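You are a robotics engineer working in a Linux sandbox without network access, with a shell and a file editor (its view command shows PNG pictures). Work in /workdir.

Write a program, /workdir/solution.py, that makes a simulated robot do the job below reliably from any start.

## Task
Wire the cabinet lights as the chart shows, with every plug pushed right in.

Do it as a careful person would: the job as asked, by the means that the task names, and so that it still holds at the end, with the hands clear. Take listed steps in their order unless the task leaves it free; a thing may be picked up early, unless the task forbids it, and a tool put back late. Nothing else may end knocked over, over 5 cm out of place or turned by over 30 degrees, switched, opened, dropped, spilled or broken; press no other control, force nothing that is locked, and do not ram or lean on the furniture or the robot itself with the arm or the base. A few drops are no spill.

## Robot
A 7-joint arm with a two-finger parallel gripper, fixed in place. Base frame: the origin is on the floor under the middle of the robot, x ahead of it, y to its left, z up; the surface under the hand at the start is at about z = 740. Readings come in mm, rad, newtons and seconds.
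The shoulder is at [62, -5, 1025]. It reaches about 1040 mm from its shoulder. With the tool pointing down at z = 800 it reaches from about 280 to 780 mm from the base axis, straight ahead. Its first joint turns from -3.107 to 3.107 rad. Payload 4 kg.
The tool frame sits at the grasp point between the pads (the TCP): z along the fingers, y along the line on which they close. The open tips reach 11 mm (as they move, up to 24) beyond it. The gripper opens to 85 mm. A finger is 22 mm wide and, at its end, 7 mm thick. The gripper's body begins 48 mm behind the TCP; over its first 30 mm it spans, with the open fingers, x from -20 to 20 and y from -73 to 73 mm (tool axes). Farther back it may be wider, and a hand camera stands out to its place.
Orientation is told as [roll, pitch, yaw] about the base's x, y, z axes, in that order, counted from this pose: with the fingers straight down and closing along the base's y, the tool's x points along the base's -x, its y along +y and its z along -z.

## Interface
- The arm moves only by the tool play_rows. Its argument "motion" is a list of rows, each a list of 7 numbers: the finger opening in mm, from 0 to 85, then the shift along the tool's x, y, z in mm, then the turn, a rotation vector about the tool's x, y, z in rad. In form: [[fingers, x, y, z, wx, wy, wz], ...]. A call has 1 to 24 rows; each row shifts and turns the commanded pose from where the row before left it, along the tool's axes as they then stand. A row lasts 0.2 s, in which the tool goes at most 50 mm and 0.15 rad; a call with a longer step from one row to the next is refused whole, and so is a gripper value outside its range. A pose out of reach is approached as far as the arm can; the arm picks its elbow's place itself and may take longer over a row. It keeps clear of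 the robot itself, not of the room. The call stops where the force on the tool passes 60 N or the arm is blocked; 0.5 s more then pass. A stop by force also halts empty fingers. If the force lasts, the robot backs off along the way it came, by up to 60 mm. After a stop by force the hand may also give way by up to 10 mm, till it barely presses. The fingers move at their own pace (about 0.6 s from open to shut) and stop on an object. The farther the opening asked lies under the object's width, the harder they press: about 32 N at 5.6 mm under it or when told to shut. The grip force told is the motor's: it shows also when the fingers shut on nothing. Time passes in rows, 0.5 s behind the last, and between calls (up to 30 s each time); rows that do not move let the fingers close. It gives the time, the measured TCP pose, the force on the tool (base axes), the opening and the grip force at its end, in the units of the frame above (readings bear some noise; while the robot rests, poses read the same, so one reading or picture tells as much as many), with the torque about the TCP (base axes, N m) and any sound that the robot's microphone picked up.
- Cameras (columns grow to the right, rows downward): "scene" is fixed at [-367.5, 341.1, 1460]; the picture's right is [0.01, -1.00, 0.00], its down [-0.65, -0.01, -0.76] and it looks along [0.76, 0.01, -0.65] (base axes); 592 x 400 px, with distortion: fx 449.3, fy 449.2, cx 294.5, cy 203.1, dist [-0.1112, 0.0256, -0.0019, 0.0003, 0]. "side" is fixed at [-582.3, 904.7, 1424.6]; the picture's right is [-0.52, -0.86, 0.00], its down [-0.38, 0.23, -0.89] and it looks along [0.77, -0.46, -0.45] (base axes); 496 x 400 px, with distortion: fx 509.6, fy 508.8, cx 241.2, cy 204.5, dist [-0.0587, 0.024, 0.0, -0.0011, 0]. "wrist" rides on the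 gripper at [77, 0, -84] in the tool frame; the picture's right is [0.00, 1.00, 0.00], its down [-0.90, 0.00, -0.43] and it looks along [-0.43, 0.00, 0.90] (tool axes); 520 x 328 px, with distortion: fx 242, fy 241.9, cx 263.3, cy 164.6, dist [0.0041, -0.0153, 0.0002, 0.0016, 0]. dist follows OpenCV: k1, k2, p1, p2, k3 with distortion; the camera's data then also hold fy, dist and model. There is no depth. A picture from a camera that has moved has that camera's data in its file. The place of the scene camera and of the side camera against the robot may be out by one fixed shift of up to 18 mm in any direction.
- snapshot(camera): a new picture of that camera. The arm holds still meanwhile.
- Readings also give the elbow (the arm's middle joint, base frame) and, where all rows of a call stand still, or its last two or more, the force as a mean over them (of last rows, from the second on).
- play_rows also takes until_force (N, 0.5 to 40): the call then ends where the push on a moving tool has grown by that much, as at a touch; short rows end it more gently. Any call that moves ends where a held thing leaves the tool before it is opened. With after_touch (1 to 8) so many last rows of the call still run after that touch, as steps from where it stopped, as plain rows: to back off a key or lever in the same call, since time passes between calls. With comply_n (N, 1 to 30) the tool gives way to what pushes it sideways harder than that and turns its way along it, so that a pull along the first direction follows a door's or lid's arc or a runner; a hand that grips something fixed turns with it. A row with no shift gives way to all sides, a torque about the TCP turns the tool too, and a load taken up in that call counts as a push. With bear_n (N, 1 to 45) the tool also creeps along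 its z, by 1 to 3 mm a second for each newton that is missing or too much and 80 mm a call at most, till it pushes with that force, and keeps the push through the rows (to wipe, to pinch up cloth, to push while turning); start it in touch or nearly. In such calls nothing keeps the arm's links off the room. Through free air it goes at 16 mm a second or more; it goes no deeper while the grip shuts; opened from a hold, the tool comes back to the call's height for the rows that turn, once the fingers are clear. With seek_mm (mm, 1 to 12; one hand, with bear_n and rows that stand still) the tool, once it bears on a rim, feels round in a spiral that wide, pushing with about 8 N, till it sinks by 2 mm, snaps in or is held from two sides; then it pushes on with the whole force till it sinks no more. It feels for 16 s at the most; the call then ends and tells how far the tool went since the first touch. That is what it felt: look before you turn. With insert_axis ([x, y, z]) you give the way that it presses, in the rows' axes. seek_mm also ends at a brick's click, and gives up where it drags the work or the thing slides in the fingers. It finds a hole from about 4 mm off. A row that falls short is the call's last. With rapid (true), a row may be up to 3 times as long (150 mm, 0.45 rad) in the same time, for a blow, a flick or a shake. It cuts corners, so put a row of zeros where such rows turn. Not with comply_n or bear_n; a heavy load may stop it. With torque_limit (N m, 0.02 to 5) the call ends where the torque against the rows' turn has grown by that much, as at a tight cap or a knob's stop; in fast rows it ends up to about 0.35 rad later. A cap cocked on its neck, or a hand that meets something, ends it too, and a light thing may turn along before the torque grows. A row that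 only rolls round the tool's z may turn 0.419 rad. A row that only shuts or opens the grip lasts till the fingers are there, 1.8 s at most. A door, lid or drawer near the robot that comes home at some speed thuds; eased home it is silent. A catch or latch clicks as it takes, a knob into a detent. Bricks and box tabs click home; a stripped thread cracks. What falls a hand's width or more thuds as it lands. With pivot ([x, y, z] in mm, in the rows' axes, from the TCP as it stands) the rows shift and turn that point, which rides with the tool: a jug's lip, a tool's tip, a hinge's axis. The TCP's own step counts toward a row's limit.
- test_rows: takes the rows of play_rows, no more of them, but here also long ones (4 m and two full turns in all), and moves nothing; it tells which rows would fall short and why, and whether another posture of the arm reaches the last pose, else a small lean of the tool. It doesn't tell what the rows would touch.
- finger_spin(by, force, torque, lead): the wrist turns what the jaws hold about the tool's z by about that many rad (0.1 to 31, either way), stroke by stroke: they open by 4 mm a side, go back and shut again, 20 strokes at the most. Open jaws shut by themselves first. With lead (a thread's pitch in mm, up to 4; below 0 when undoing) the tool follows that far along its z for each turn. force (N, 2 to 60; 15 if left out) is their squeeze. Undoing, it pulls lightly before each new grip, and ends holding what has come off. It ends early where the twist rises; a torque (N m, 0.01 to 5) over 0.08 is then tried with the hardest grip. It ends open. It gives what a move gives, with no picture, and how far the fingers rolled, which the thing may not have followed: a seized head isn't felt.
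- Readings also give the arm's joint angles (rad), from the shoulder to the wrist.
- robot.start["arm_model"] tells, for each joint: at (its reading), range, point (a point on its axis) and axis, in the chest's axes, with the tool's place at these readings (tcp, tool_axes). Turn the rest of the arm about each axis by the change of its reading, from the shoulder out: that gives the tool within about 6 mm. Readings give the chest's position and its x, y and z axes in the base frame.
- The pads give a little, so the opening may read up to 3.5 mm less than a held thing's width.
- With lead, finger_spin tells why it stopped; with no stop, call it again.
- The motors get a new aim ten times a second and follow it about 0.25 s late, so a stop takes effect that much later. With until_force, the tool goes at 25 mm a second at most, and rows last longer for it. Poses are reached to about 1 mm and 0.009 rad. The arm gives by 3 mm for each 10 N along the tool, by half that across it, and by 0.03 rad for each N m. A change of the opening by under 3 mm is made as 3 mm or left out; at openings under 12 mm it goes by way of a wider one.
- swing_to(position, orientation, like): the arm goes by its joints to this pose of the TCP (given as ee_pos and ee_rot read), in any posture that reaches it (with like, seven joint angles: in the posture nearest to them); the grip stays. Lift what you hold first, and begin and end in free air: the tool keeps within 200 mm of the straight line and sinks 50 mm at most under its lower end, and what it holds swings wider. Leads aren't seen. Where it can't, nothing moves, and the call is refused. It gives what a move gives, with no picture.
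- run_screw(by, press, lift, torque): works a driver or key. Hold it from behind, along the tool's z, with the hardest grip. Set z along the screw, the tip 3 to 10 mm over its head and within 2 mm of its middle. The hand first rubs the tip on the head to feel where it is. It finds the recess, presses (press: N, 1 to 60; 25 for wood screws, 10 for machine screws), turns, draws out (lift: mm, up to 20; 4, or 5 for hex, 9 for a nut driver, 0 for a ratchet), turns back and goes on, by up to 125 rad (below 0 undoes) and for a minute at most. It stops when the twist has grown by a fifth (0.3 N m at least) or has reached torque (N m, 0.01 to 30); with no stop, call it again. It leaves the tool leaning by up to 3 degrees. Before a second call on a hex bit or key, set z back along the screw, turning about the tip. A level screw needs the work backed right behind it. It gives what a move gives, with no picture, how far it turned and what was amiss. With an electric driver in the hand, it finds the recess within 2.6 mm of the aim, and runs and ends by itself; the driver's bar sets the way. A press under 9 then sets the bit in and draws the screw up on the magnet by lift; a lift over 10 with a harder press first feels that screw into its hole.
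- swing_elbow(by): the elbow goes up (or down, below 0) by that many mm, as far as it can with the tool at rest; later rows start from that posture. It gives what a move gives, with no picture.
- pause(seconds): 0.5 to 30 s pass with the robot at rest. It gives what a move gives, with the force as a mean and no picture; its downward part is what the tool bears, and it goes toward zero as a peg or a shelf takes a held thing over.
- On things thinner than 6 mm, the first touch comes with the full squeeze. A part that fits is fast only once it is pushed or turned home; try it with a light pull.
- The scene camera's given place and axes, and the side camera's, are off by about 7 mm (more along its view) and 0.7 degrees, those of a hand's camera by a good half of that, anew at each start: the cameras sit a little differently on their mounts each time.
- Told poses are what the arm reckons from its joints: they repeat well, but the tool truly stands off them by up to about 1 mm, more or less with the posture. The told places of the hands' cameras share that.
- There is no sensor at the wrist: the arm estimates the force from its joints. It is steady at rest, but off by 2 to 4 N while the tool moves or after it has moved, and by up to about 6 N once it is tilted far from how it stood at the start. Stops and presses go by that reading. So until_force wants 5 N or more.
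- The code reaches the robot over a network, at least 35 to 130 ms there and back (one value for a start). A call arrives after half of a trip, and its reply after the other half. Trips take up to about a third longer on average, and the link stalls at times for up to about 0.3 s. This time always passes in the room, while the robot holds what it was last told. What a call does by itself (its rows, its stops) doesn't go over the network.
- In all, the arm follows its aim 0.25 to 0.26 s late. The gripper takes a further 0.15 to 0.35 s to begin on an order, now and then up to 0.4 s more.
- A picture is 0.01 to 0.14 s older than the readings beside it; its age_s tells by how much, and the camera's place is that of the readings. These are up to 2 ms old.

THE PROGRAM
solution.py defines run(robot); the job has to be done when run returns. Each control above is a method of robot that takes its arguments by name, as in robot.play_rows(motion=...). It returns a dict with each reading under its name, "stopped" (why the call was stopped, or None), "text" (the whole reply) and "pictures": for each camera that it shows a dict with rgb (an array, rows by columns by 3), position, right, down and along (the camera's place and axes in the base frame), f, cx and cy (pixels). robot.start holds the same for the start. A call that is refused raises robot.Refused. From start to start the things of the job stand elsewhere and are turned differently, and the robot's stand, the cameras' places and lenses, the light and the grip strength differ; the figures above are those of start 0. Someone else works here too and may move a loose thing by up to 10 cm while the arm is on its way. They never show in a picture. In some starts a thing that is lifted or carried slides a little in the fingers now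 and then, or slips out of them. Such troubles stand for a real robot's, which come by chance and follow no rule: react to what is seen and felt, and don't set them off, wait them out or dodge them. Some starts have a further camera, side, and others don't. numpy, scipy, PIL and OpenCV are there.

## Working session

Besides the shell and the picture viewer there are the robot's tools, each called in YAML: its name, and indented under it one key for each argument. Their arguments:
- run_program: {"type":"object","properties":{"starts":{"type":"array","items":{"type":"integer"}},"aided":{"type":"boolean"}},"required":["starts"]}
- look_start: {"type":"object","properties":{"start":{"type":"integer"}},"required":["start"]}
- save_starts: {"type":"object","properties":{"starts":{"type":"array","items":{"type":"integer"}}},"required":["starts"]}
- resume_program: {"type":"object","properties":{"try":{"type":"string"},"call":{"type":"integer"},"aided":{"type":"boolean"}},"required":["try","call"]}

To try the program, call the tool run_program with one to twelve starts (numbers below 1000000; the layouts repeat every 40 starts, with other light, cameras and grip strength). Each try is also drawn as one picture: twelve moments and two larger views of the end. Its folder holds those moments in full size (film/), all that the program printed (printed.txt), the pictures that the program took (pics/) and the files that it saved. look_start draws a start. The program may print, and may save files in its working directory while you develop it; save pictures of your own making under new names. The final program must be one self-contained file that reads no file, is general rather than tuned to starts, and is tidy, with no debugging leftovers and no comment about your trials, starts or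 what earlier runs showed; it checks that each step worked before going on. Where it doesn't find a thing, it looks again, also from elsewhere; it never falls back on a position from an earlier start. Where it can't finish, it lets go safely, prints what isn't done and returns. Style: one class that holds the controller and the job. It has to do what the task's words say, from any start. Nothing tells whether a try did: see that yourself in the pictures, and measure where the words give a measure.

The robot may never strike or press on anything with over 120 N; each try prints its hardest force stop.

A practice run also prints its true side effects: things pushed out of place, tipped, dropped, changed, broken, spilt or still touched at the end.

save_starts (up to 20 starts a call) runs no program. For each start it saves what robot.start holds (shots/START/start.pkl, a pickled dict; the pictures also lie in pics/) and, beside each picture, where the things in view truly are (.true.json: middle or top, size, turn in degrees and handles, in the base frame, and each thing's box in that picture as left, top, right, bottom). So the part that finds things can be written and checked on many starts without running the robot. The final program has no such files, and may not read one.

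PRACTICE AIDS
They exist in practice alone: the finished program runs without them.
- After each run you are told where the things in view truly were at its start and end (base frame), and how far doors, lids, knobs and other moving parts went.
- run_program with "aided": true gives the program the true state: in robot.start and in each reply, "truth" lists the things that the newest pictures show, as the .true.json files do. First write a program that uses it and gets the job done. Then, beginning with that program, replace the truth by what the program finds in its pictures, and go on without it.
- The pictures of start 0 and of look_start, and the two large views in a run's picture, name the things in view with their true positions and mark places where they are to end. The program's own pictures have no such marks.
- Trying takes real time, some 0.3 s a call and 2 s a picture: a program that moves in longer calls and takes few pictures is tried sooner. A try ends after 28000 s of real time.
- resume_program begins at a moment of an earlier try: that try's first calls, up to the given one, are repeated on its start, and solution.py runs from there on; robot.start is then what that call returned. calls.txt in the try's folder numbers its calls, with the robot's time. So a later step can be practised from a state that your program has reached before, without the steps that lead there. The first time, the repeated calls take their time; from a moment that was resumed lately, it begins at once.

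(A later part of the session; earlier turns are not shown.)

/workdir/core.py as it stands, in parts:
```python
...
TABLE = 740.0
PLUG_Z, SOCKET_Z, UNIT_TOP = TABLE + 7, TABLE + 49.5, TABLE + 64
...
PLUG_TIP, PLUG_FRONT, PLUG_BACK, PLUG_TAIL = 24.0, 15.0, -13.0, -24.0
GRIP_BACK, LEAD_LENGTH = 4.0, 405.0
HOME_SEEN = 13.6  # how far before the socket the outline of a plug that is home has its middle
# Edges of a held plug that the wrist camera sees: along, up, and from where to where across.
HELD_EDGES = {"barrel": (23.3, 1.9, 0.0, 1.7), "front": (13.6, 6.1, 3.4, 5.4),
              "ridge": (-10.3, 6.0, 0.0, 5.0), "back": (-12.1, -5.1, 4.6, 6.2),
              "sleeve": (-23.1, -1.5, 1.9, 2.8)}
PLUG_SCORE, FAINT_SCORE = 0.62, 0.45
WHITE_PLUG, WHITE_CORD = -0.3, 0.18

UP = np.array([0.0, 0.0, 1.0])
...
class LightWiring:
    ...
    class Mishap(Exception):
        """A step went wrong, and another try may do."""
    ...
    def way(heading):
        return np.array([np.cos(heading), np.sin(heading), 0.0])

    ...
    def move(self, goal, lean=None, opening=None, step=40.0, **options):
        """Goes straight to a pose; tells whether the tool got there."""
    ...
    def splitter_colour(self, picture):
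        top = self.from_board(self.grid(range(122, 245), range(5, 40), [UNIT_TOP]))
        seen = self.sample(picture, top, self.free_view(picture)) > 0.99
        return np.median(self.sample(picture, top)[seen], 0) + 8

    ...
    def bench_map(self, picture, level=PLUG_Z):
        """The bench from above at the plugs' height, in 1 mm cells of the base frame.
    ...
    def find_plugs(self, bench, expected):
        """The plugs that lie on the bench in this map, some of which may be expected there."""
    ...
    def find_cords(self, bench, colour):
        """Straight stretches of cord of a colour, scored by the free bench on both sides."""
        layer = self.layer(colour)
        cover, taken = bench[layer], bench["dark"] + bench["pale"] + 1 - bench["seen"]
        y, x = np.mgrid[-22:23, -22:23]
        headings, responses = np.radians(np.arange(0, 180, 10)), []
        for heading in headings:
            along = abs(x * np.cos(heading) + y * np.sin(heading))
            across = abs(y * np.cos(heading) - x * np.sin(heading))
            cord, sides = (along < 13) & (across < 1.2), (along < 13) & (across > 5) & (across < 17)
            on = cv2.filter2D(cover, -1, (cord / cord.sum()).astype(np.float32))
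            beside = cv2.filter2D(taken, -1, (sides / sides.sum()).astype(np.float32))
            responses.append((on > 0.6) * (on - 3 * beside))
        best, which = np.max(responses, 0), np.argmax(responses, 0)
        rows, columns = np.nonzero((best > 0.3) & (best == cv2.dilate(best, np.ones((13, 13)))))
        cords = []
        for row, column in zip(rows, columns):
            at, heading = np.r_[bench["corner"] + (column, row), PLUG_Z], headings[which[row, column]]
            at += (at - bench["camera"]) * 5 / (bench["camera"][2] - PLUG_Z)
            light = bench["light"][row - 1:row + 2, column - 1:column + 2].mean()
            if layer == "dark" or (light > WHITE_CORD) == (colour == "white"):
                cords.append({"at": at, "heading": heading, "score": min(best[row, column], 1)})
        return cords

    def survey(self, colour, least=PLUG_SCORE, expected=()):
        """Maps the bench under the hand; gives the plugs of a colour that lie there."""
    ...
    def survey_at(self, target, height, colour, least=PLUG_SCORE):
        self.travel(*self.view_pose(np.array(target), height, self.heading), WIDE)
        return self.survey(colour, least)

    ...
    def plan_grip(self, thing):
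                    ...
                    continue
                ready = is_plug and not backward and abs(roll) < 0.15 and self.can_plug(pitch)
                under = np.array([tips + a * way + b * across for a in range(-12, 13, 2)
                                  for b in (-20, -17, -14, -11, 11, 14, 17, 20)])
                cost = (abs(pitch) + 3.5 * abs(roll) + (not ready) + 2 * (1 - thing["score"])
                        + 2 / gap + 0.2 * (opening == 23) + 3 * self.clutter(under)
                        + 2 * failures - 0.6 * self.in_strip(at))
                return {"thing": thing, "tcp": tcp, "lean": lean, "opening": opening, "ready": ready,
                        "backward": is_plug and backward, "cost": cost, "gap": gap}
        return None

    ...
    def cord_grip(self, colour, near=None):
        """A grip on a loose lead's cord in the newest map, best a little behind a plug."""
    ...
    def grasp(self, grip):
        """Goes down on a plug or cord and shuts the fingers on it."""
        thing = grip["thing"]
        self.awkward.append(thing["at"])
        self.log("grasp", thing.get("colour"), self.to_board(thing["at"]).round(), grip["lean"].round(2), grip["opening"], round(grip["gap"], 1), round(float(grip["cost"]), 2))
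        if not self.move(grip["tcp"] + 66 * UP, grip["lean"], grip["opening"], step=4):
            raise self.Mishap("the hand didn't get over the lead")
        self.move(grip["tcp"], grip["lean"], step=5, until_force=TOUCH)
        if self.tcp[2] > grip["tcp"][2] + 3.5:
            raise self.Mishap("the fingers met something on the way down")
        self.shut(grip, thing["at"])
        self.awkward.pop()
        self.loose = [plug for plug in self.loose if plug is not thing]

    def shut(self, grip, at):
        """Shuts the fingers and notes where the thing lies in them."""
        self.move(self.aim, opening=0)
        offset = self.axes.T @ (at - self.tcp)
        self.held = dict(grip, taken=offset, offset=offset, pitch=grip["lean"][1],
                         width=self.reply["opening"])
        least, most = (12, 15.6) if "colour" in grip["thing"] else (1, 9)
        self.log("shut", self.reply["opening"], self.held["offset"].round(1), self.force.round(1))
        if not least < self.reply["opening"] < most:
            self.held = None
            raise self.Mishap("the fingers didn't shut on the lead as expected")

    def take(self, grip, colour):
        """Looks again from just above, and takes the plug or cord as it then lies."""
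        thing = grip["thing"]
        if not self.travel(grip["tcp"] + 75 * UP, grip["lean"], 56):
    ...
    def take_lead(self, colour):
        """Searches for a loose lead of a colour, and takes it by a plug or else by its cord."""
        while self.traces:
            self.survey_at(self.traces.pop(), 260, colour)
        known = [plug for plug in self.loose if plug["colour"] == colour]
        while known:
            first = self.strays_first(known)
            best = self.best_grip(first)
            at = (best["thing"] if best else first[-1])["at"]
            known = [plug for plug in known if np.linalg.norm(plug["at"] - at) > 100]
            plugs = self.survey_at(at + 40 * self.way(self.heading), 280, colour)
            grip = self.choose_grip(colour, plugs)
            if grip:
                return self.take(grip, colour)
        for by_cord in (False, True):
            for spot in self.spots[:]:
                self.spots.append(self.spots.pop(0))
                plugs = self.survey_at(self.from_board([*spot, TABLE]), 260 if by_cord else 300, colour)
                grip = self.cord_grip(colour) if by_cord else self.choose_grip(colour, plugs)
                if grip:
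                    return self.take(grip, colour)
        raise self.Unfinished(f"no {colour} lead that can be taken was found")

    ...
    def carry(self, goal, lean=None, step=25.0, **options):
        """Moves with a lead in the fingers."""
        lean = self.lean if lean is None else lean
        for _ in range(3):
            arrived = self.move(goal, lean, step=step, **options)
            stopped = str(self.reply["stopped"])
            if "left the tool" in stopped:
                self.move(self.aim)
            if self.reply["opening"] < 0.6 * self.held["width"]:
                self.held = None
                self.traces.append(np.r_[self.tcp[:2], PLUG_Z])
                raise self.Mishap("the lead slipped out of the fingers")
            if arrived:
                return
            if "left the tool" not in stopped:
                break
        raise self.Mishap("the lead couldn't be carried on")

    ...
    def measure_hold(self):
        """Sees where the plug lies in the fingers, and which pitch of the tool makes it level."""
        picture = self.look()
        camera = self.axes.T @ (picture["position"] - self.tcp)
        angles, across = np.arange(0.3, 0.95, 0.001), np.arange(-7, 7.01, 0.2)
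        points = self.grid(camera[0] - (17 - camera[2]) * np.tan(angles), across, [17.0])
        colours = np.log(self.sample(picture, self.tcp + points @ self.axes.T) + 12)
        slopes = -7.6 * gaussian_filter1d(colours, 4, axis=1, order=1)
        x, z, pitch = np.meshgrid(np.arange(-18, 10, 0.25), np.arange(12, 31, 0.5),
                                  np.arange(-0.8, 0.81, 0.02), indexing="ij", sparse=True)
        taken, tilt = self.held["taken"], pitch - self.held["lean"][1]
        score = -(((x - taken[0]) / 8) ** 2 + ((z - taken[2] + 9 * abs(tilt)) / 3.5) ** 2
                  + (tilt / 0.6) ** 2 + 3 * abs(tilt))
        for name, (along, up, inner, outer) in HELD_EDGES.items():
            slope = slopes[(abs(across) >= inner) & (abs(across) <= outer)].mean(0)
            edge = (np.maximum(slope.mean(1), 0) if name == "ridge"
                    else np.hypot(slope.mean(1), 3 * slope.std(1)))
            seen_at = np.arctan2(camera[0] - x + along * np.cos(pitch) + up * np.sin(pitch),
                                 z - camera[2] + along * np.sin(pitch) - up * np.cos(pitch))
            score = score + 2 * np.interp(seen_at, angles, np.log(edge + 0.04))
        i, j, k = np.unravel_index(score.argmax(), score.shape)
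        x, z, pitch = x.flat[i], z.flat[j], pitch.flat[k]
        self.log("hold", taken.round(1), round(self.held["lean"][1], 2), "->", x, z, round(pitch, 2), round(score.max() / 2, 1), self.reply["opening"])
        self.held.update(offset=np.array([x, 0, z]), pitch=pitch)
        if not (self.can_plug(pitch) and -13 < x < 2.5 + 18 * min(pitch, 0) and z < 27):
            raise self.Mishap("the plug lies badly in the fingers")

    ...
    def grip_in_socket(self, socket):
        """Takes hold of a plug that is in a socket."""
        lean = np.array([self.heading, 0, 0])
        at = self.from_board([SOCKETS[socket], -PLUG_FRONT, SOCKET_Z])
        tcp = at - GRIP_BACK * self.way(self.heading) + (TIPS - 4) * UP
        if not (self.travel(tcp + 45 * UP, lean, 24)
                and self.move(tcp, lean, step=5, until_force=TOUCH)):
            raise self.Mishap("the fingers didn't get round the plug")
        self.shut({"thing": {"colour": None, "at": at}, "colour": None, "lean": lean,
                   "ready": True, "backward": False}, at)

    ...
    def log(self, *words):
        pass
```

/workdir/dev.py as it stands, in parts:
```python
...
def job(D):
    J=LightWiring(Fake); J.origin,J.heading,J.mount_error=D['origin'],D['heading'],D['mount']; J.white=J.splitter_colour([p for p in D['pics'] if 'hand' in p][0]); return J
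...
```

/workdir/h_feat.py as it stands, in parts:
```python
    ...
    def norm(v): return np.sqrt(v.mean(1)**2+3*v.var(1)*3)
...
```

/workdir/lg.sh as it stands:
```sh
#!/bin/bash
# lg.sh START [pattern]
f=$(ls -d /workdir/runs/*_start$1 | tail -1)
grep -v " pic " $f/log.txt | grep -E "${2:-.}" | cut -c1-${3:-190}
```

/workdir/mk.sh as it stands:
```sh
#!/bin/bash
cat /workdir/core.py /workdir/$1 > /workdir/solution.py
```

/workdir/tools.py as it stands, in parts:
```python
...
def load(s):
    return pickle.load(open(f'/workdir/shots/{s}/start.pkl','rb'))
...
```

View /workdir/tmp/a.png

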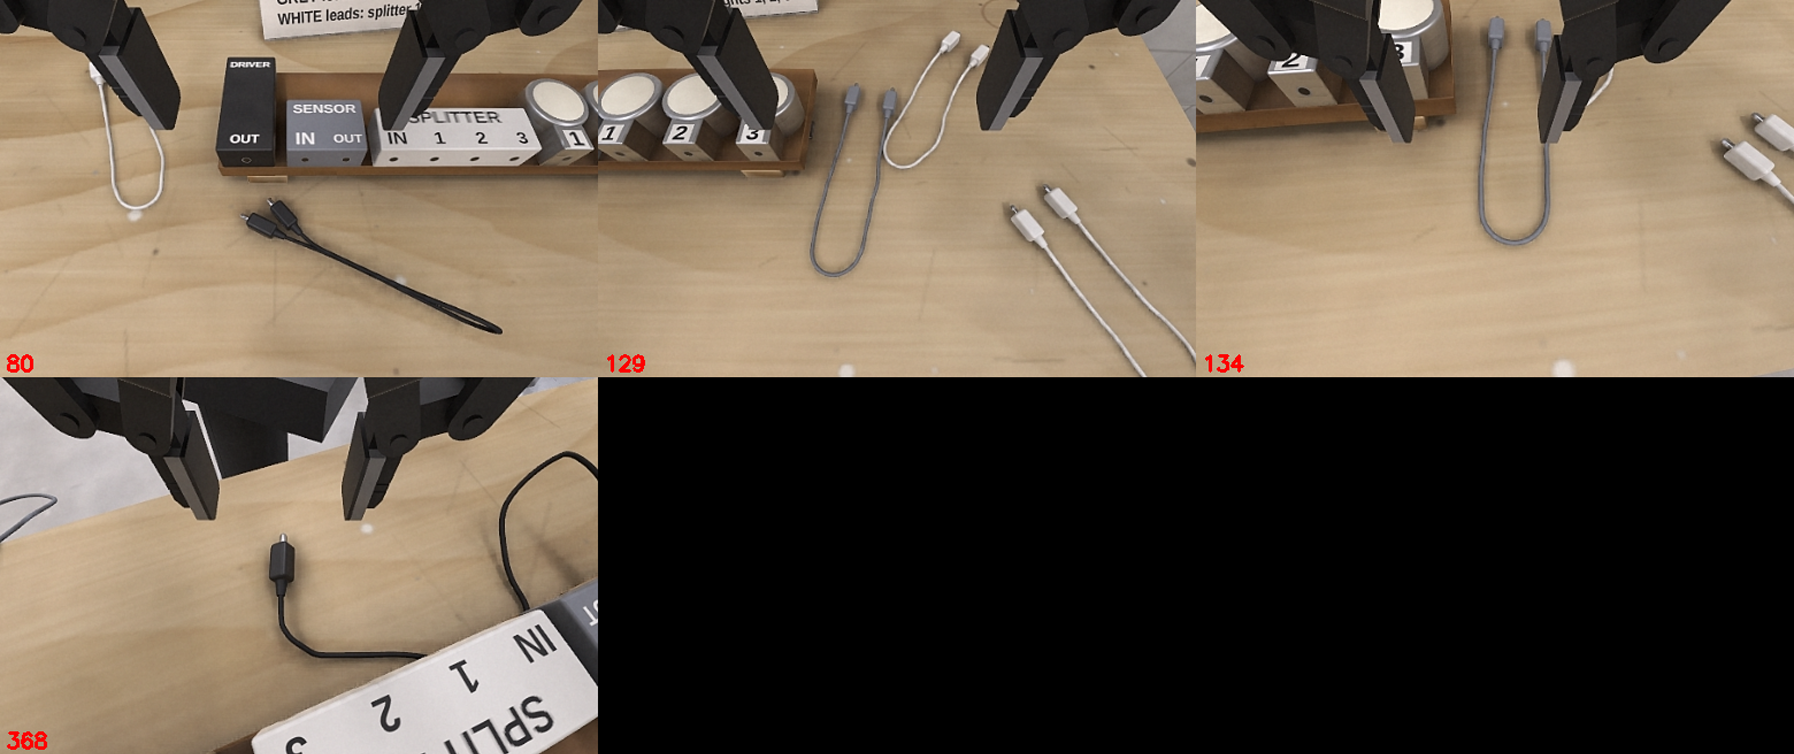

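```bash
cd /workdir && cat dev.py && cat > c_dark.py <<'E'
import sys
from dev import *
from multiprocessing import Pool
def one(d):
    D=pickle.load(open(d+'/survey.pkl','rb')); J=job(D); out=[]
    pics=[p for p in D['pics'] if 'hand' in p and p['hand'][2]>80 and p['position'][2]>940 and not p['plugged']][:4]
    for p in pics:
        J.plugged=set(p['plugged'])
        try: J.white=J.splitter_colour(pics[0])
        except Exception: pass
        b=J.bench_map(p)
        pl=[q for q in J.find_plugs(b,[]) if q['score']>0.62]
        for q in pl:
            sight=q['at']-b['camera']; c=q['at']+7*sight/-sight[2]*(1,1,0)
            pts=np.array([c+a*J.way(q['heading'])+e*J.way(q['heading']+np.pi/2) for a in range(-8,9,2) for e in (-2,0,2)])
            out.append(('plug',q['colour'],float(np.median(J.at(b,'light',pts))),d))
        for c in J.find_cords(b,'black'):
            at=c['at']; at=b['camera']+(at-b['camera'])/(1+5/(b['camera'][2]-747))
            pts=np.array([at+a*J.way(c['heading']) for a in range(-10,11,2)])
            near=min(pl,key=lambda q:np.linalg.norm(q['at']-60*J.way(q['heading'])-at),default=None)
            out.append(('cord',near['colour'] if near and np.linalg.norm(near['at']-60*J.way(near['heading'])-at)<45 else '?',float(np.median(J.at(b,'light',pts))),d))
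    return out
if __name__=='__main__':
    ds=sorted(glob.glob('runs/02[346]_start*'))
    R=sum(Pool(2).map(one,ds),[])
    pickle.dump(R,open('tmp/dark.pkl','wb'))
    for k in ('plug','cord'):
        for c in ('black','grey','white','?'):
            v=[r[2] for r in R if r[:2]==(k,c)]
            if v: print(k,c,len(v),np.percentile(v,[0,2,10,50,90,98,100]).round(2))
E
time python c_dark.py
```

```text
from tools import *
import glob, importlib, core
from core import *
class Fake:
    start=load(0)
def job(D):
    J=LightWiring(Fake); J.origin,J.heading,J.mount_error=D['origin'],D['heading'],D['mount']; J.white=J.splitter_colour([p for p in D['pics'] if 'hand' in p][0]); return J
SURV={int(f.split('start')[1].split('/')[0]):f for f in sorted(glob.glob('/workdir/runs/00[89]*/survey.pkl'))}
def surv(s): return pickle.load(open(SURV[s],'rb'))
plug black 102 [-1.08 -1.02 -0.99 -0.84 -0.6  -0.47 -0.46]
plug grey 28 [-0.04 -0.04 -0.01  0.04  0.14  0.21  0.25]
plug white 149 [0.28 0.36 0.41 0.47 0.53 0.61 0.64]
cord black 442 [-1.49 -1.39 -1.27 -1.1  -0.9  -0.8  -0.67]
cord grey 34 [-0.66 -0.64 -0.57 -0.48 -0.39 -0.38 -0.38]
cord white 25 [-1.33 -1.24 -1.1  -0.84 -0.44 -0.38 -0.38]
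cord ? 511 [-1.78 -1.53 -1.35 -1.03 -0.51 -0.43 -0.34]
real	1m31.353s
user	2m51.656s
sys	0m4.727s
```

```bash
cd /workdir && python - <<'E'
s=open('core.py').read()
old=s[s.index("            at, heading = np.r_[bench[\"corner\"] + (column, row), PLUG_Z]"):s.index("        return cords\n")]
new='''            at = np.r_[bench["corner"] + (column, row), PLUG_Z]
            heading = headings[which[row, column]]
            stretch = at + np.outer(range(-10, 11, 2), self.way(heading))
            light = np.median(self.at(bench, "light", stretch))
            at += (at - bench["camera"]) * 5 / (bench["camera"][2] - PLUG_Z)
            if CORD_LIGHT[colour][0] < light < CORD_LIGHT[colour][1]:
                cords.append({"at": at, "heading": heading, "score": min(best[row, column], 1), "light": light})
'''
s=s.replace(old,new)
s=s.replace("WHITE_PLUG, WHITE_CORD = -0.3, 0.18\n","WHITE_PLUG = -0.3\nCORD_LIGHT = {\"black\": (-9.0, -0.72), \"grey\": (-0.72, 0.15), \"white\": (0.15, 9.0)}\n")
open('core.py','w').write(s)
E
cat > c_pale.py <<'E'
import sys
from dev import *
from multiprocessing import Pool
core.CORD_LIGHT['grey']=(-9,9)
def one(d):
    D=pickle.load(open(d+'/survey.pkl','rb')); J=job(D); out=[]
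    pics=[p for p in D['pics'] if 'hand' in p and p['hand'][2]>50 and p['position'][2]>900 and len(p['plugged'])<3][2:]
    pics=[p for p in pics if p['t']>30][:9]
    for p in pics:
        J.plugged=set(p['plugged'])
        b=J.bench_map(p)
        pl=[q for q in J.find_plugs(b,[]) if q['score']>0.8]
        for c in J.find_cords(b,'grey'):
            at=c['at']
            for q in pl:
                v=at-q['at']; a=v@J.way(q['heading']); e=v@J.way(q['heading']+np.pi/2)
                if -120<a<-35 and abs(e)<5 and abs(np.sin(c['heading']-q['heading']))<.25: out.append((q['colour'],c['light'],p['position'][2]-740,d))
    return out
if __name__=='__main__':
    ds=sorted(glob.glob('runs/02[346]_start*'))
    R=sum(Pool(2).map(one,ds),[])
    for c in ('black','grey','white'):
        v=[r[1] for r in R if r[0]==c]
        if v: print(c,len(v),np.percentile(v,[0,2,10,50,90,98,100]).round(2))
E
time python c_pale.py
```

```text
grey 130 [-0.34 -0.32 -0.28 -0.17 -0.02  0.05  0.07]
white 313 [-0.27 -0.    0.19  0.29  0.4   0.44  0.53]
real	3m25.993s
user	6m38.933s
sys	0m6.660s
```

```bash
cd /workdir && ./lg.sh 11 'DROP|MISHAP|grasp|shut|draw|put_down|push|posture' 150 | head -50; echo; ./lg.sh 16 'DROP|MISHAP|grasp|shut|draw|put_down|push|posture' 150 | head -50;  echo; ./lg.sh 7 'DROP|MISHAP|grasp|shut|draw|put_down|push|posture' 150 | head -50; echo; ./lg.sh 4 'push|hold|stop|gap' 170
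```

```text
40 grasp black [-107.  130.  747.] [6.03 0.   0.  ] 30 10.7 0.2
48 shut 13.9 [-4.4 -0.6 20. ] [-0.2  0.6  2.3]
71 DROP driver OUT 2 [ 106.   32. 1239.]
74 MISHAP the lead slipped out of the fingers
74 put_down [ 106.   32. 1239.] False None None 0.0 [1. 2. 0.]
131 grasp None [  89. -107.  742.] [6.11 0.   0.  ] 16 78.5 1.76
141 shut 0.0 [ 0.2 -0.1 25.5] [0.4 0.3 1. ]
141 MISHAP the fingers didn't shut on the lead as expected
141 put_down [  89. -107.  768.] False None None 0.0 [0. 0. 1.]
192 grasp None [480. -58. 742.] [0. 0. 0.] 16 37.5 2.49
202 shut 2.8 [ 0.2 -0.2 22.3] [-0.6  0.   2. ]
233 put_down [  0. -84. 855.] True None None 1.9 [-0.  0.  2.]
299 grasp None [ 41. -93. 742.] [5.93 0.   0.  ] 16 56.3 1.77
307 shut 2.8 [ 0.   0.6 22.4] [-0.2 -1.   2.4]
336 put_down [ -0. -87. 856.] True None None 2.8 [ 0. -1.  2.]
356 grasp black [156. -85. 747.] [4.44 0.   0.  ] 30 26.2 -0.31
362 shut 13.9 [-4.1 -0.6 20.7] [-0.8 -0.1  0.5]
400 push driver OUT 0 snap [ 1.1  2.  -0.9] [ 3. -3. -1.] 13.9 [ 2.8 -0.6  2.3  2.2 -2.3 -0.6 -1. ]
408 grasp black [210. -96. 747.] [6.41 0.   0.  ] 30 64.9 0.49
414 shut 13.9 [ 4.5  0.2 20.1] [0.6 0.1 1.6]
416 put_down [209. -92. 837.] True None None 13.9 [ 0. -0. -1.]
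435 grasp black [220. -88. 747.] [5.33 0.   0.  ] 30 33.8 -0.53
441 shut 13.9 [-4.3 -0.7 20.2] [-0.1 -1.3  1.4]
451 push sensor IN 0 snap [ 1.2  1.2 -0.6] [ 1. -1.  1.] 13.9 [ 2.6 -0.7  2.3  2.1 -2.4 -0.7 -0.8]
460 grasp grey [ 83. -85. 747.] [7.25 0.   0.  ] 30 23.9 0.51
466 shut 13.9 [ 3.8  0.2 20. ] [-0.9  0.   2.4]
466 put_down [ 80. -83. 767.] True None None 13.9 [-1.  0.  2.]
487 grasp grey [147. -78. 747.] [5.77 0.   0.  ] 30 37.3 -0.46
494 shut 13.9 [-3.7  0.6 20.2] [-0.7 -0.5  1.2]
516 DROP sensor OUT 2 [ 291.  -54. 1239.]
519 MISHAP the lead slipped out of the fingers
519 put_down [ 291.  -54. 1239.] False None None 0.0 [0. 1. 0.]
531 grasp grey [214. -67. 747.] [1.73 0.   0.  ] 30 11.1 -0.18
538 shut 13.9 [-4.1  0.4 20. ] [ 0.  -0.   1.6]
575 push sensor OUT 0 snap [ 1.2  1.9 -1.4] [-1. -3.  0.] 13.9 [ 2.4 -0.6  2.3  2.3 -2.  -0.5 -1.1]
586 grasp grey [339. -91. 747.] [5.15 0.   0.  ] 30 34.0 -0.37
593 shut 13.9 [-3.5 -0.1 20.3] [ 0.4 -0.4  1.6]
603 push splitter IN 0 snap [1.1 1.1 0. ] [ 3. -3.  0.] 13.9 [ 2.3 -0.8  2.1  2.2 -2.2 -0.8 -0.8]

41 grasp black [-100.   23.  747.] [7.11 0.   0.  ] 30 10.4 0.21
48 shut 14.0 [-3.3  0.1 19.7] [ 0.2 -1.5  2.2]
72 DROP driver OUT 2 [ 208.  -41. 1239.]
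75 MISHAP the lead slipped out of the fingers
75 put_down [ 208.  -40. 1238.] False None None 0.0 [-1. -1.  1.]
139 grasp None [ 168. -105.  742.] [2.27 0.   0.  ] 16 47.1 1.78
146 shut 2.4 [-0.   0.1 23. ] [ 0.4 -0.5  1.6]
176 put_down [ -1. -87. 856.] True None None 2.4 [ 0. -3.  1.]
196 draw [   8. -162.  747.] [0.41 0.  ]
204 drawn 2.7999999999999545 [ 1. -1.  8.]
206 drawn 0.10000000000002274 [ 1. -0.  1.]
214 grasp black [  10. -161.  747.] [8.01 0.6  0.1 ] 23 4.5 3.52
221 shut 14.0 [ 4.2  0.2 23.2] [ 1.5 -0.3 -0.6]
221 put_down [  19. -165.  768.] True None None 14.0 [ 2. -0. -1.]
246 grasp black [  15. -132.  747.] [1.02 0.   0.2 ] 23 4.8 1.89
252 shut 14.7 [-4.2 -0.5 23.7] [ 1.7 -1.4  2.4]
283 put_down [ -1. -86. 856.] True None None 14.3 [ 0. -1.  0.]
302 grasp black [200. -74. 747.] [5.89 0.   0.  ] 30 18.7 -0.38
309 shut 14.0 [-4.  -0.1 20.8] [-0.  -1.5  1.2]
345 push driver OUT 0 snap [ 0.1  1.5 -0.2] [ 2. -3.  2.] 14.0 [ 0.7  1.  -0.9  1.4 -2.3 -1.2 -0.9]
355 grasp black [ 265. -105.  747.] [5.89 0.   0.  ] 30 47.0 -0.45
362 shut 14.0 [-3.5 -0.6 20.4] [1.2 0.1 0.8]
374 push sensor IN 0 snap [-0.1  1.3 -0.1] [ 4. -4.  0.] 14.0 [ 0.6  1.1 -1.   1.3 -2.4 -1.3 -0.8]
384 grasp grey [533.  19. 747.] [0.66 0.   0.  ] 30 7.5 0.33
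391 shut 14.0 [-3.8  0.1 20.3] [ 0.6 -1.8 -0.3]
402 DROP sensor OUT 1 [ 539.   22. 1013.]
405 MISHAP the lead slipped out of the fingers
405 put_down [ 539.   22. 1013.] False None None 0.0 [ 2. -0.  0.]
457 draw [498.  29. 747.] [0.   1.01]
464 drawn 2.7000000000000455 [ 1. -1.  4.]
466 drawn 0.2999999999999545 [ 1. -0.  1.]
475 MISHAP the lead can't be taken as it was seen
475 put_down [601. -67. 840.] False None None 56.0 [ 1. -0.  0.]
485 draw [501.  30. 747.] [0.   1.01]
492 drawn 2.7999999999999545 [-0. -2.  5.]
494 drawn -0.7999999999999545 [ 1. -1.  0.]
503 grasp None [536. -29. 742.] [1.22 0.   0.  ] 16 38.6 0.98
510 shut 2.4 [-0.3 -0.7 22.4] [ 2.7 -1.3  0.6]
539 put_down [139. -86. 854.] True None None 2.4 [ 1. -2.  1.]
561 grasp grey [297. -96. 747.] [5.84 0.   0.  ] 30 38.4 -0.37
567 shut 14.0 [-3.8 -0.1 20.4] [ 1.3 -1.4  1.2]
605 push sensor OUT 0 snap [-0.   1.1 -0.2] [ 0. -2.  0.] 14.0 [ 0.5  1.  -0.9  1.5 -2.3 -1.1 -0.8]
616 grasp grey [337. -98. 747.] [4.95 0.   0.  ] 30 37.8 -0.3
622 shut 14.0 [-4.3 -0.  20.6] [ 1.2 -1.7  0.3]
634 push splitter IN 0 snap [-0.   1.5  0.2] [ 4. -4.  1.] 14.0 [ 0.4  1.  -0.9  1.4 -2.3 -1.2 -0.7]

37 grasp black [-97.  79. 747.] [6.09 0.   0.  ] 30 10.2 1.24
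44 shut 14.4 [-4.3  0.2 20.3] [-1.1  2.2 -0.1]
60 DROP driver OUT 1 [-118.   97. 1126.]
63 MISHAP the lead slipped out of the fingers
63 put_down [-119.   97. 1125.] False None None 0.0 [-1. -0.  1.]
72 grasp black [-100.   90.  747.] [5.49 0.   0.  ] 30 6.0 1.09
79 shut 14.0 [-4.3  0.8 20.4] [-0.9  1.1  0.8]
118 push driver OUT 0 snap [ 0.4  0.3 -1.3] [-2. -3.  0.] 14.0 [-0.1  0.8 -0.9  2.  -2.3 -0.8 -1.3]
127 grasp black [212. -93. 747.] [5.3 0.  0. ] 30 38.3 -0.52
134 shut 14.0 [-3.8 -0.3 20.9] [ 0.4 -0.6 -1.1]
144 push sensor IN 0 snap [ 0.4  0.7 -0.9] [-0. -1. -3.] 14.0 [-0.3  0.8 -0.9  2.1 -2.3 -0.8 -1.2]
154 grasp grey [481. 109. 747.] [5.98 0.   0.  ] 30 8.1 0.43
160 shut 14.0 [-4.6 -0.1 20.6] [0.3 1.5 0.2]
176 DROP sensor OUT 1 [ 524.  125. 1126.]
180 MISHAP the lead slipped out of the fingers
180 put_down [ 523.  125. 1125.] False None None 0.0 [0. 1. 1.]
189 draw [511. 105. 747.] [0.92 0.  ]
197 drawn 2.2999999999999545 [-1.  2.  4.]
199 drawn -0.10000000000002274 [-0.  1.  0.]
202 draw [536. 100. 747.] [0.04 0.46]
209 drawn 4.7000000000000455 [-1.  4.  8.]
211 drawn -0.10000000000002274 [-0.  0.  2.]
222 grasp None [566.  42. 742.] [6.11 0.   0.  ] 16 49.1 1.8
230 shut 2.9 [ 0.1  0.1 22.5] [-0.6  1.6  0.1]
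260 put_down [140. -86. 855.] True None None 2.3 [0. 1. 0.]
281 draw [500. 125. 747.] [0.67 0.01]
288 drawn 2.1000000000000227 [-0.  2.  3.]
290 drawn -0.5 [-0.  0.  0.]
297 grasp grey [494. 129. 747.] [ 5.9  0.  -0.2] 23 5.4 2.49
303 shut 14.8 [-4.1 -0.3 23. ] [-0.9  1.   0.4]
334 put_down [140. -85. 855.] True None None 14.8 [-1.  1.  0.]
354 grasp grey [ 357. -113.  747.] [5.3 0.  0. ] 30 43.1 -0.31
361 shut 14.0 [-4.   0.5 20.4] [ 0.   0.6 -0.8]
397 push sensor OUT 0 snap [0.1 0.3 0.4] [ 1. -2. -2.] 14.0 [-0.3  0.7 -0.8  2.1 -2.4 -0.7 -1. ]
407 grasp grey [305. -74. 747.] [5.77 0.   0.  ] 30 7.6 -0.06
413 shut 14.0 [-3.9  0.2 20.2] [-1.   1.2 -0.3]
424 push splitter IN 0 snap [ 0.4  1.6 -0.4] [-1. -3. -0.] 14.0 [-0.4  0.6 -0.7  2.2 -2.3 -0.6 -1. ]

189 hold [-4.  -0.2 19.8] 0.0 -> -3.75 20.0 0.0 -3.6 13.9
194 stop 28.0 False stopped in row 16: the force on the tool cha [-1. -2. -2.] -0.011
194 push driver OUT 0 snap [-0.5  1.2 -0.7] [-1. -2. -2.] 13.9 [ 0.9  0.9 -0.7  1.5 -2.5 -1.  -0.9]
215 hold [-3.9  0.1 21. ] 0.0 -> -4.0 21.0 0.0 -3.7 13.9
221 stop 28.0 False stopped in row 16: the force on the tool cha [-1. -2. -2.] -0.009
221 push sensor IN 0 snap [-0.5  1.5 -0.4] [-1. -2. -2.] 13.9 [ 0.7  0.9 -0.7  1.6 -2.5 -0.9 -0.9]
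325 hold [-3.3  0.1 20.5] 0.0 -> -3.5 20.5 0.02 -7.2 13.9
330 stop 28.0 False stopped in row 16: the force on the tool cha [-1.  1. -1.] -0.008
330 push sensor OUT 0 snap [-0.6  1.2 -0.6] [-1.  1. -1.] 13.9 [ 0.6  0.8 -0.7  1.7 -2.4 -0.9 -0.9]
351 hold [-3.4  0.3 20.5] 0.0 -> -1.25 20.5 -0.06 -6.3 13.9
356 stop 28.0 False stopped in row 15: the force on the tool cha [-3. -1. -0.] -0.008
356 push splitter IN 0 snap [-0.5  0.7  0.9] [-3. -1. -0.] 13.9 [ 0.5  0.9 -0.8  1.6 -2.5 -1.  -0.8]
361 gap driver OUT -0.75 0.024 1.0 477
361 gap sensor IN -0.75 0.024 1.0 478
361 gap sensor OUT 9.75 0.103 1.0 479
362 gap sensor OUT 1.25 0.097 1.0 479
363 gap splitter IN 8.75 0.08 1.0 478
364 gap splitter IN 5.75 0.088 1.0 478
365 gap splitter IN 6.25 0.089 1.0 478
373 note None stopped in row 7: the force on the tool changed by as much a [128. -19. 810.] [-2.  2. -0.]
373 stop 28.0 False stopped in row 7: the force on the tool chan [-2.  0. -0.] -0.014
373 push splitter IN 0.0 None [-0.1  0.1 -0. ] [-2.  0. -0.] 13.9 [ 0.5  0.8 -0.8  1.7 -2.4 -0.9 -0.8]
376 note None stopped in row 11: the force on the tool changed by as much  [128. -16. 808.] [ 0. -2.  1.]
376 stop 40.0 False stopped in row 11: the force on the tool cha [ 1. -1.  1.] -0.052
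376 push splitter IN 0.0 None [-0.2  2.1 -2.4] [ 1. -1.  1.] 13.9 [ 0.5  0.9 -0.8  1.6 -2.4 -1.  -0.8]
```

```bash
cd /workdir && python - <<'E'
s=open('core.py').read()
def rep(a,b):
    global s
    assert s.count(a)==1,(s.count(a),a)
    s=s.replace(a,b)
rep('"grey": (-0.72, 0.15), "white": (0.15, 9.0)','"grey": (-0.72, 0.1), "white": (0.1, 9.0)')
rep(', "light": light})\n        return cords','})\n        return cords')
rep('''"backward": is_plug and backward, "cost": cost, "gap": gap}''','''"backward": is_plug and backward, "cost": cost, "again": failures > 0}''')
rep('''grip["opening"], round(grip["gap"], 1), round''','''grip["opening"], round''')
rep('''        """Shuts the fingers and notes where the thing lies in them."""
        self.move(self.aim, opening=0)
        offset = self.axes.T @ (at - self.tcp)
        self.held = dict(grip, taken=offset, offset=offset, pitch=grip["lean"][1],
                         width=self.reply["opening"])
        least, most = (12, 15.6) if "colour" in grip["thing"] else (1, 9)
        self.log("shut", self.reply["opening"], self.held["offset"].round(1), self.force.round(1))
        if not least < self.reply["opening"] < most:
            self.held = None
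            raise self.Mishap("the fingers didn't shut on the lead as expected")
''','''        """Shuts the fingers and notes where the thing lies in them.

        A plug that is too wide at a second grip as well is taken to stand on an edge.
        """
        self.move(self.aim, opening=0)
        width, least, most = self.reply["opening"], EMPTY, 9
        if "colour" in grip["thing"]:
            least, most = 11, PLUG_DIAGONAL if grip["again"] else PLUG_WIDTH
        self.log("shut", width, self.force.round(1))
        if not least < width < most:
            raise self.Mishap("the fingers didn't shut on the lead as expected")
        offset = self.axes.T @ (np.maximum(at, (-np.inf, -np.inf, TABLE + width / 2)) - self.tcp)
        self.held = dict(grip, taken=offset, offset=offset, pitch=grip["lean"][1], least=least)
''')
rep('''GRIP_BACK, LEAD_LENGTH = 4.0, 405.0
''','''GRIP_BACK, LEAD_LENGTH = 4.0, 405.0
# The most that the opening reads on nothing, on a plug's faces, and on its edges.
EMPTY, PLUG_WIDTH, PLUG_DIAGONAL = 0.6, 15.6, 20.3
''')
rep('''            if self.reply["opening"] < 0.6 * self.held["width"]:
                self.held = None
                self.traces.append(np.r_[self.tcp[:2], PLUG_Z])
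                raise self.Mishap("the lead slipped out of the fingers")
''','''            if self.reply["opening"] < EMPTY:
                self.held = None
                self.traces.append(np.r_[self.tcp[:2], PLUG_Z])
                raise self.Mishap("the lead slipped out of the fingers")
            if self.reply["opening"] < self.held["least"]:
                raise self.Mishap("the plug slid out, and the fingers hold its cord")
''')
rep('''        for name, (along, up, inner, outer) in HELD_EDGES.items():
''','''        for name in HELD_EDGES if self.reply["opening"] < PLUG_WIDTH else ("barrel", "sleeve"):
            along, up, inner, outer = HELD_EDGES[name]
''')
rep('''                   "ready": True, "backward": False}, at)''','''                   "ready": True, "backward": False, "again": True}, at)''')
rep('''        while self.traces:
            self.survey_at(self.traces.pop(), 260, colour)
        known = [plug for plug in self.loose if plug["colour"] == colour]
''','''        traces, self.traces = self.traces, []
        for trace in traces:
            self.survey_at(trace, 260, colour)
        known = [plug for plug in self.loose if plug["colour"] == colour]
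        if traces and all(np.linalg.norm(plug["at"] - traces[-1]) > 200 for plug in known):
            grip = self.cord_grip(colour)
            if grip:
                return self.take(grip, colour)
''')
open('core.py','w').write(s)
E
grep -n '"width"\|WHITE_CORD' core.py; cat t_slip.py | tail -32
```

```text
    J.look=look2
    put=J.put_down
    def put2():
        log('put_down',J.to_board(J.tcp).round(),J.held is not None,J.reply['stopped'],J.reply.get('heard'),J.reply['opening'],J.force.round()); put()
    J.put_down=put2
    note=J.note
    def note2(r):
        x=note(r)
        if r.get('heard') and 'snap' not in str(r['heard']) or r.get('stopped') and 'snap' not in str(r.get('heard')): log('note',r.get('heard'),str(r.get('stopped'))[:60],J.to_board(J.tcp).round(),J.force.round())
        return x
    J.note=note2
    plan=dict(PLANS[min(PLANS,key=lambda k:np.linalg.norm(np.array(k)-robot.start['ee_pos']))]); count={}
    carry=J.carry
    def carry2(goal,lean=None,step=25.,**o):
        k=J.sockets[0]; n=count.get(k,0); count[k]=n+1
        if (k,n) in plan:
            t=plan.pop((k,n)); lean=J.lean if lean is None else np.array(lean,float); turn=lean-J.lean; turn[0]=J.wrapped(turn[0])
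            carry(J.aim+t*(goal-J.aim),J.lean+t*turn,step,**o); log('DROP',k,n,J.to_board(J.tcp).round())
            J.move(J.aim,opening=30); J.move(J.aim,opening=0); return carry(J.aim)
        return carry(goal,lean,step,**o)
    J.carry=carry2
    push=J.push; weak=[2]
    def push2(socket,lift=0.):
        global PUSHES
        PUSHES=(28.,40.)
        if plan.get('weak')==socket and weak[0]: weak[0]-=1; PUSHES=(9.,)
        return push(socket,lift)
    J.push=push2
    try: J.work()
    finally: pickle.dump(dict(origin=J.origin,heading=J.heading,mount=J.mount_error,pics=pics),open('survey.pkl','wb'))
    print('plugged',len(J.plugged),'pics',len(pics))
PLANS={(117, 358, 1086): {('driver OUT', 1): 0.5, ('splitter 2', 3): 1, 'weak': 'sensor OUT'}, (440, -37, 1084): {('sensor OUT', 2): 0.5, ('splitter 3', 4): 0.6, 'weak': 'light 1'}, (398, 263, 1097): {('splitter 1', 2): 0.6, ('splitter 3', 9): 0.7}, (183, 422, 1019): {('sensor OUT', 9): 0.7, ('splitter 2', 6): 1, 'weak': 'light 3'}, (527, 130, 1006): {('driver OUT', 9): 0.5, ('splitter 1', 1): 0.8, ('splitter 3', 1): 0.7}, (460, -8, 1066): {('splitter 2', 9): 0.8, ('splitter 3', 2): 0.6}, (455, 67, 1062): {('driver OUT', 2): 0.6, ('splitter 2', 2): 0.7}, (457, 50, 1080): {('sensor OUT', 1): 0.4, ('splitter 3', 6): 1}}
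```

```bash
cd /workdir; ./mk.sh t_slip.py && python -c "import solution" && cp core.py tmp/core_v9.py
```

```text
(no output)
```

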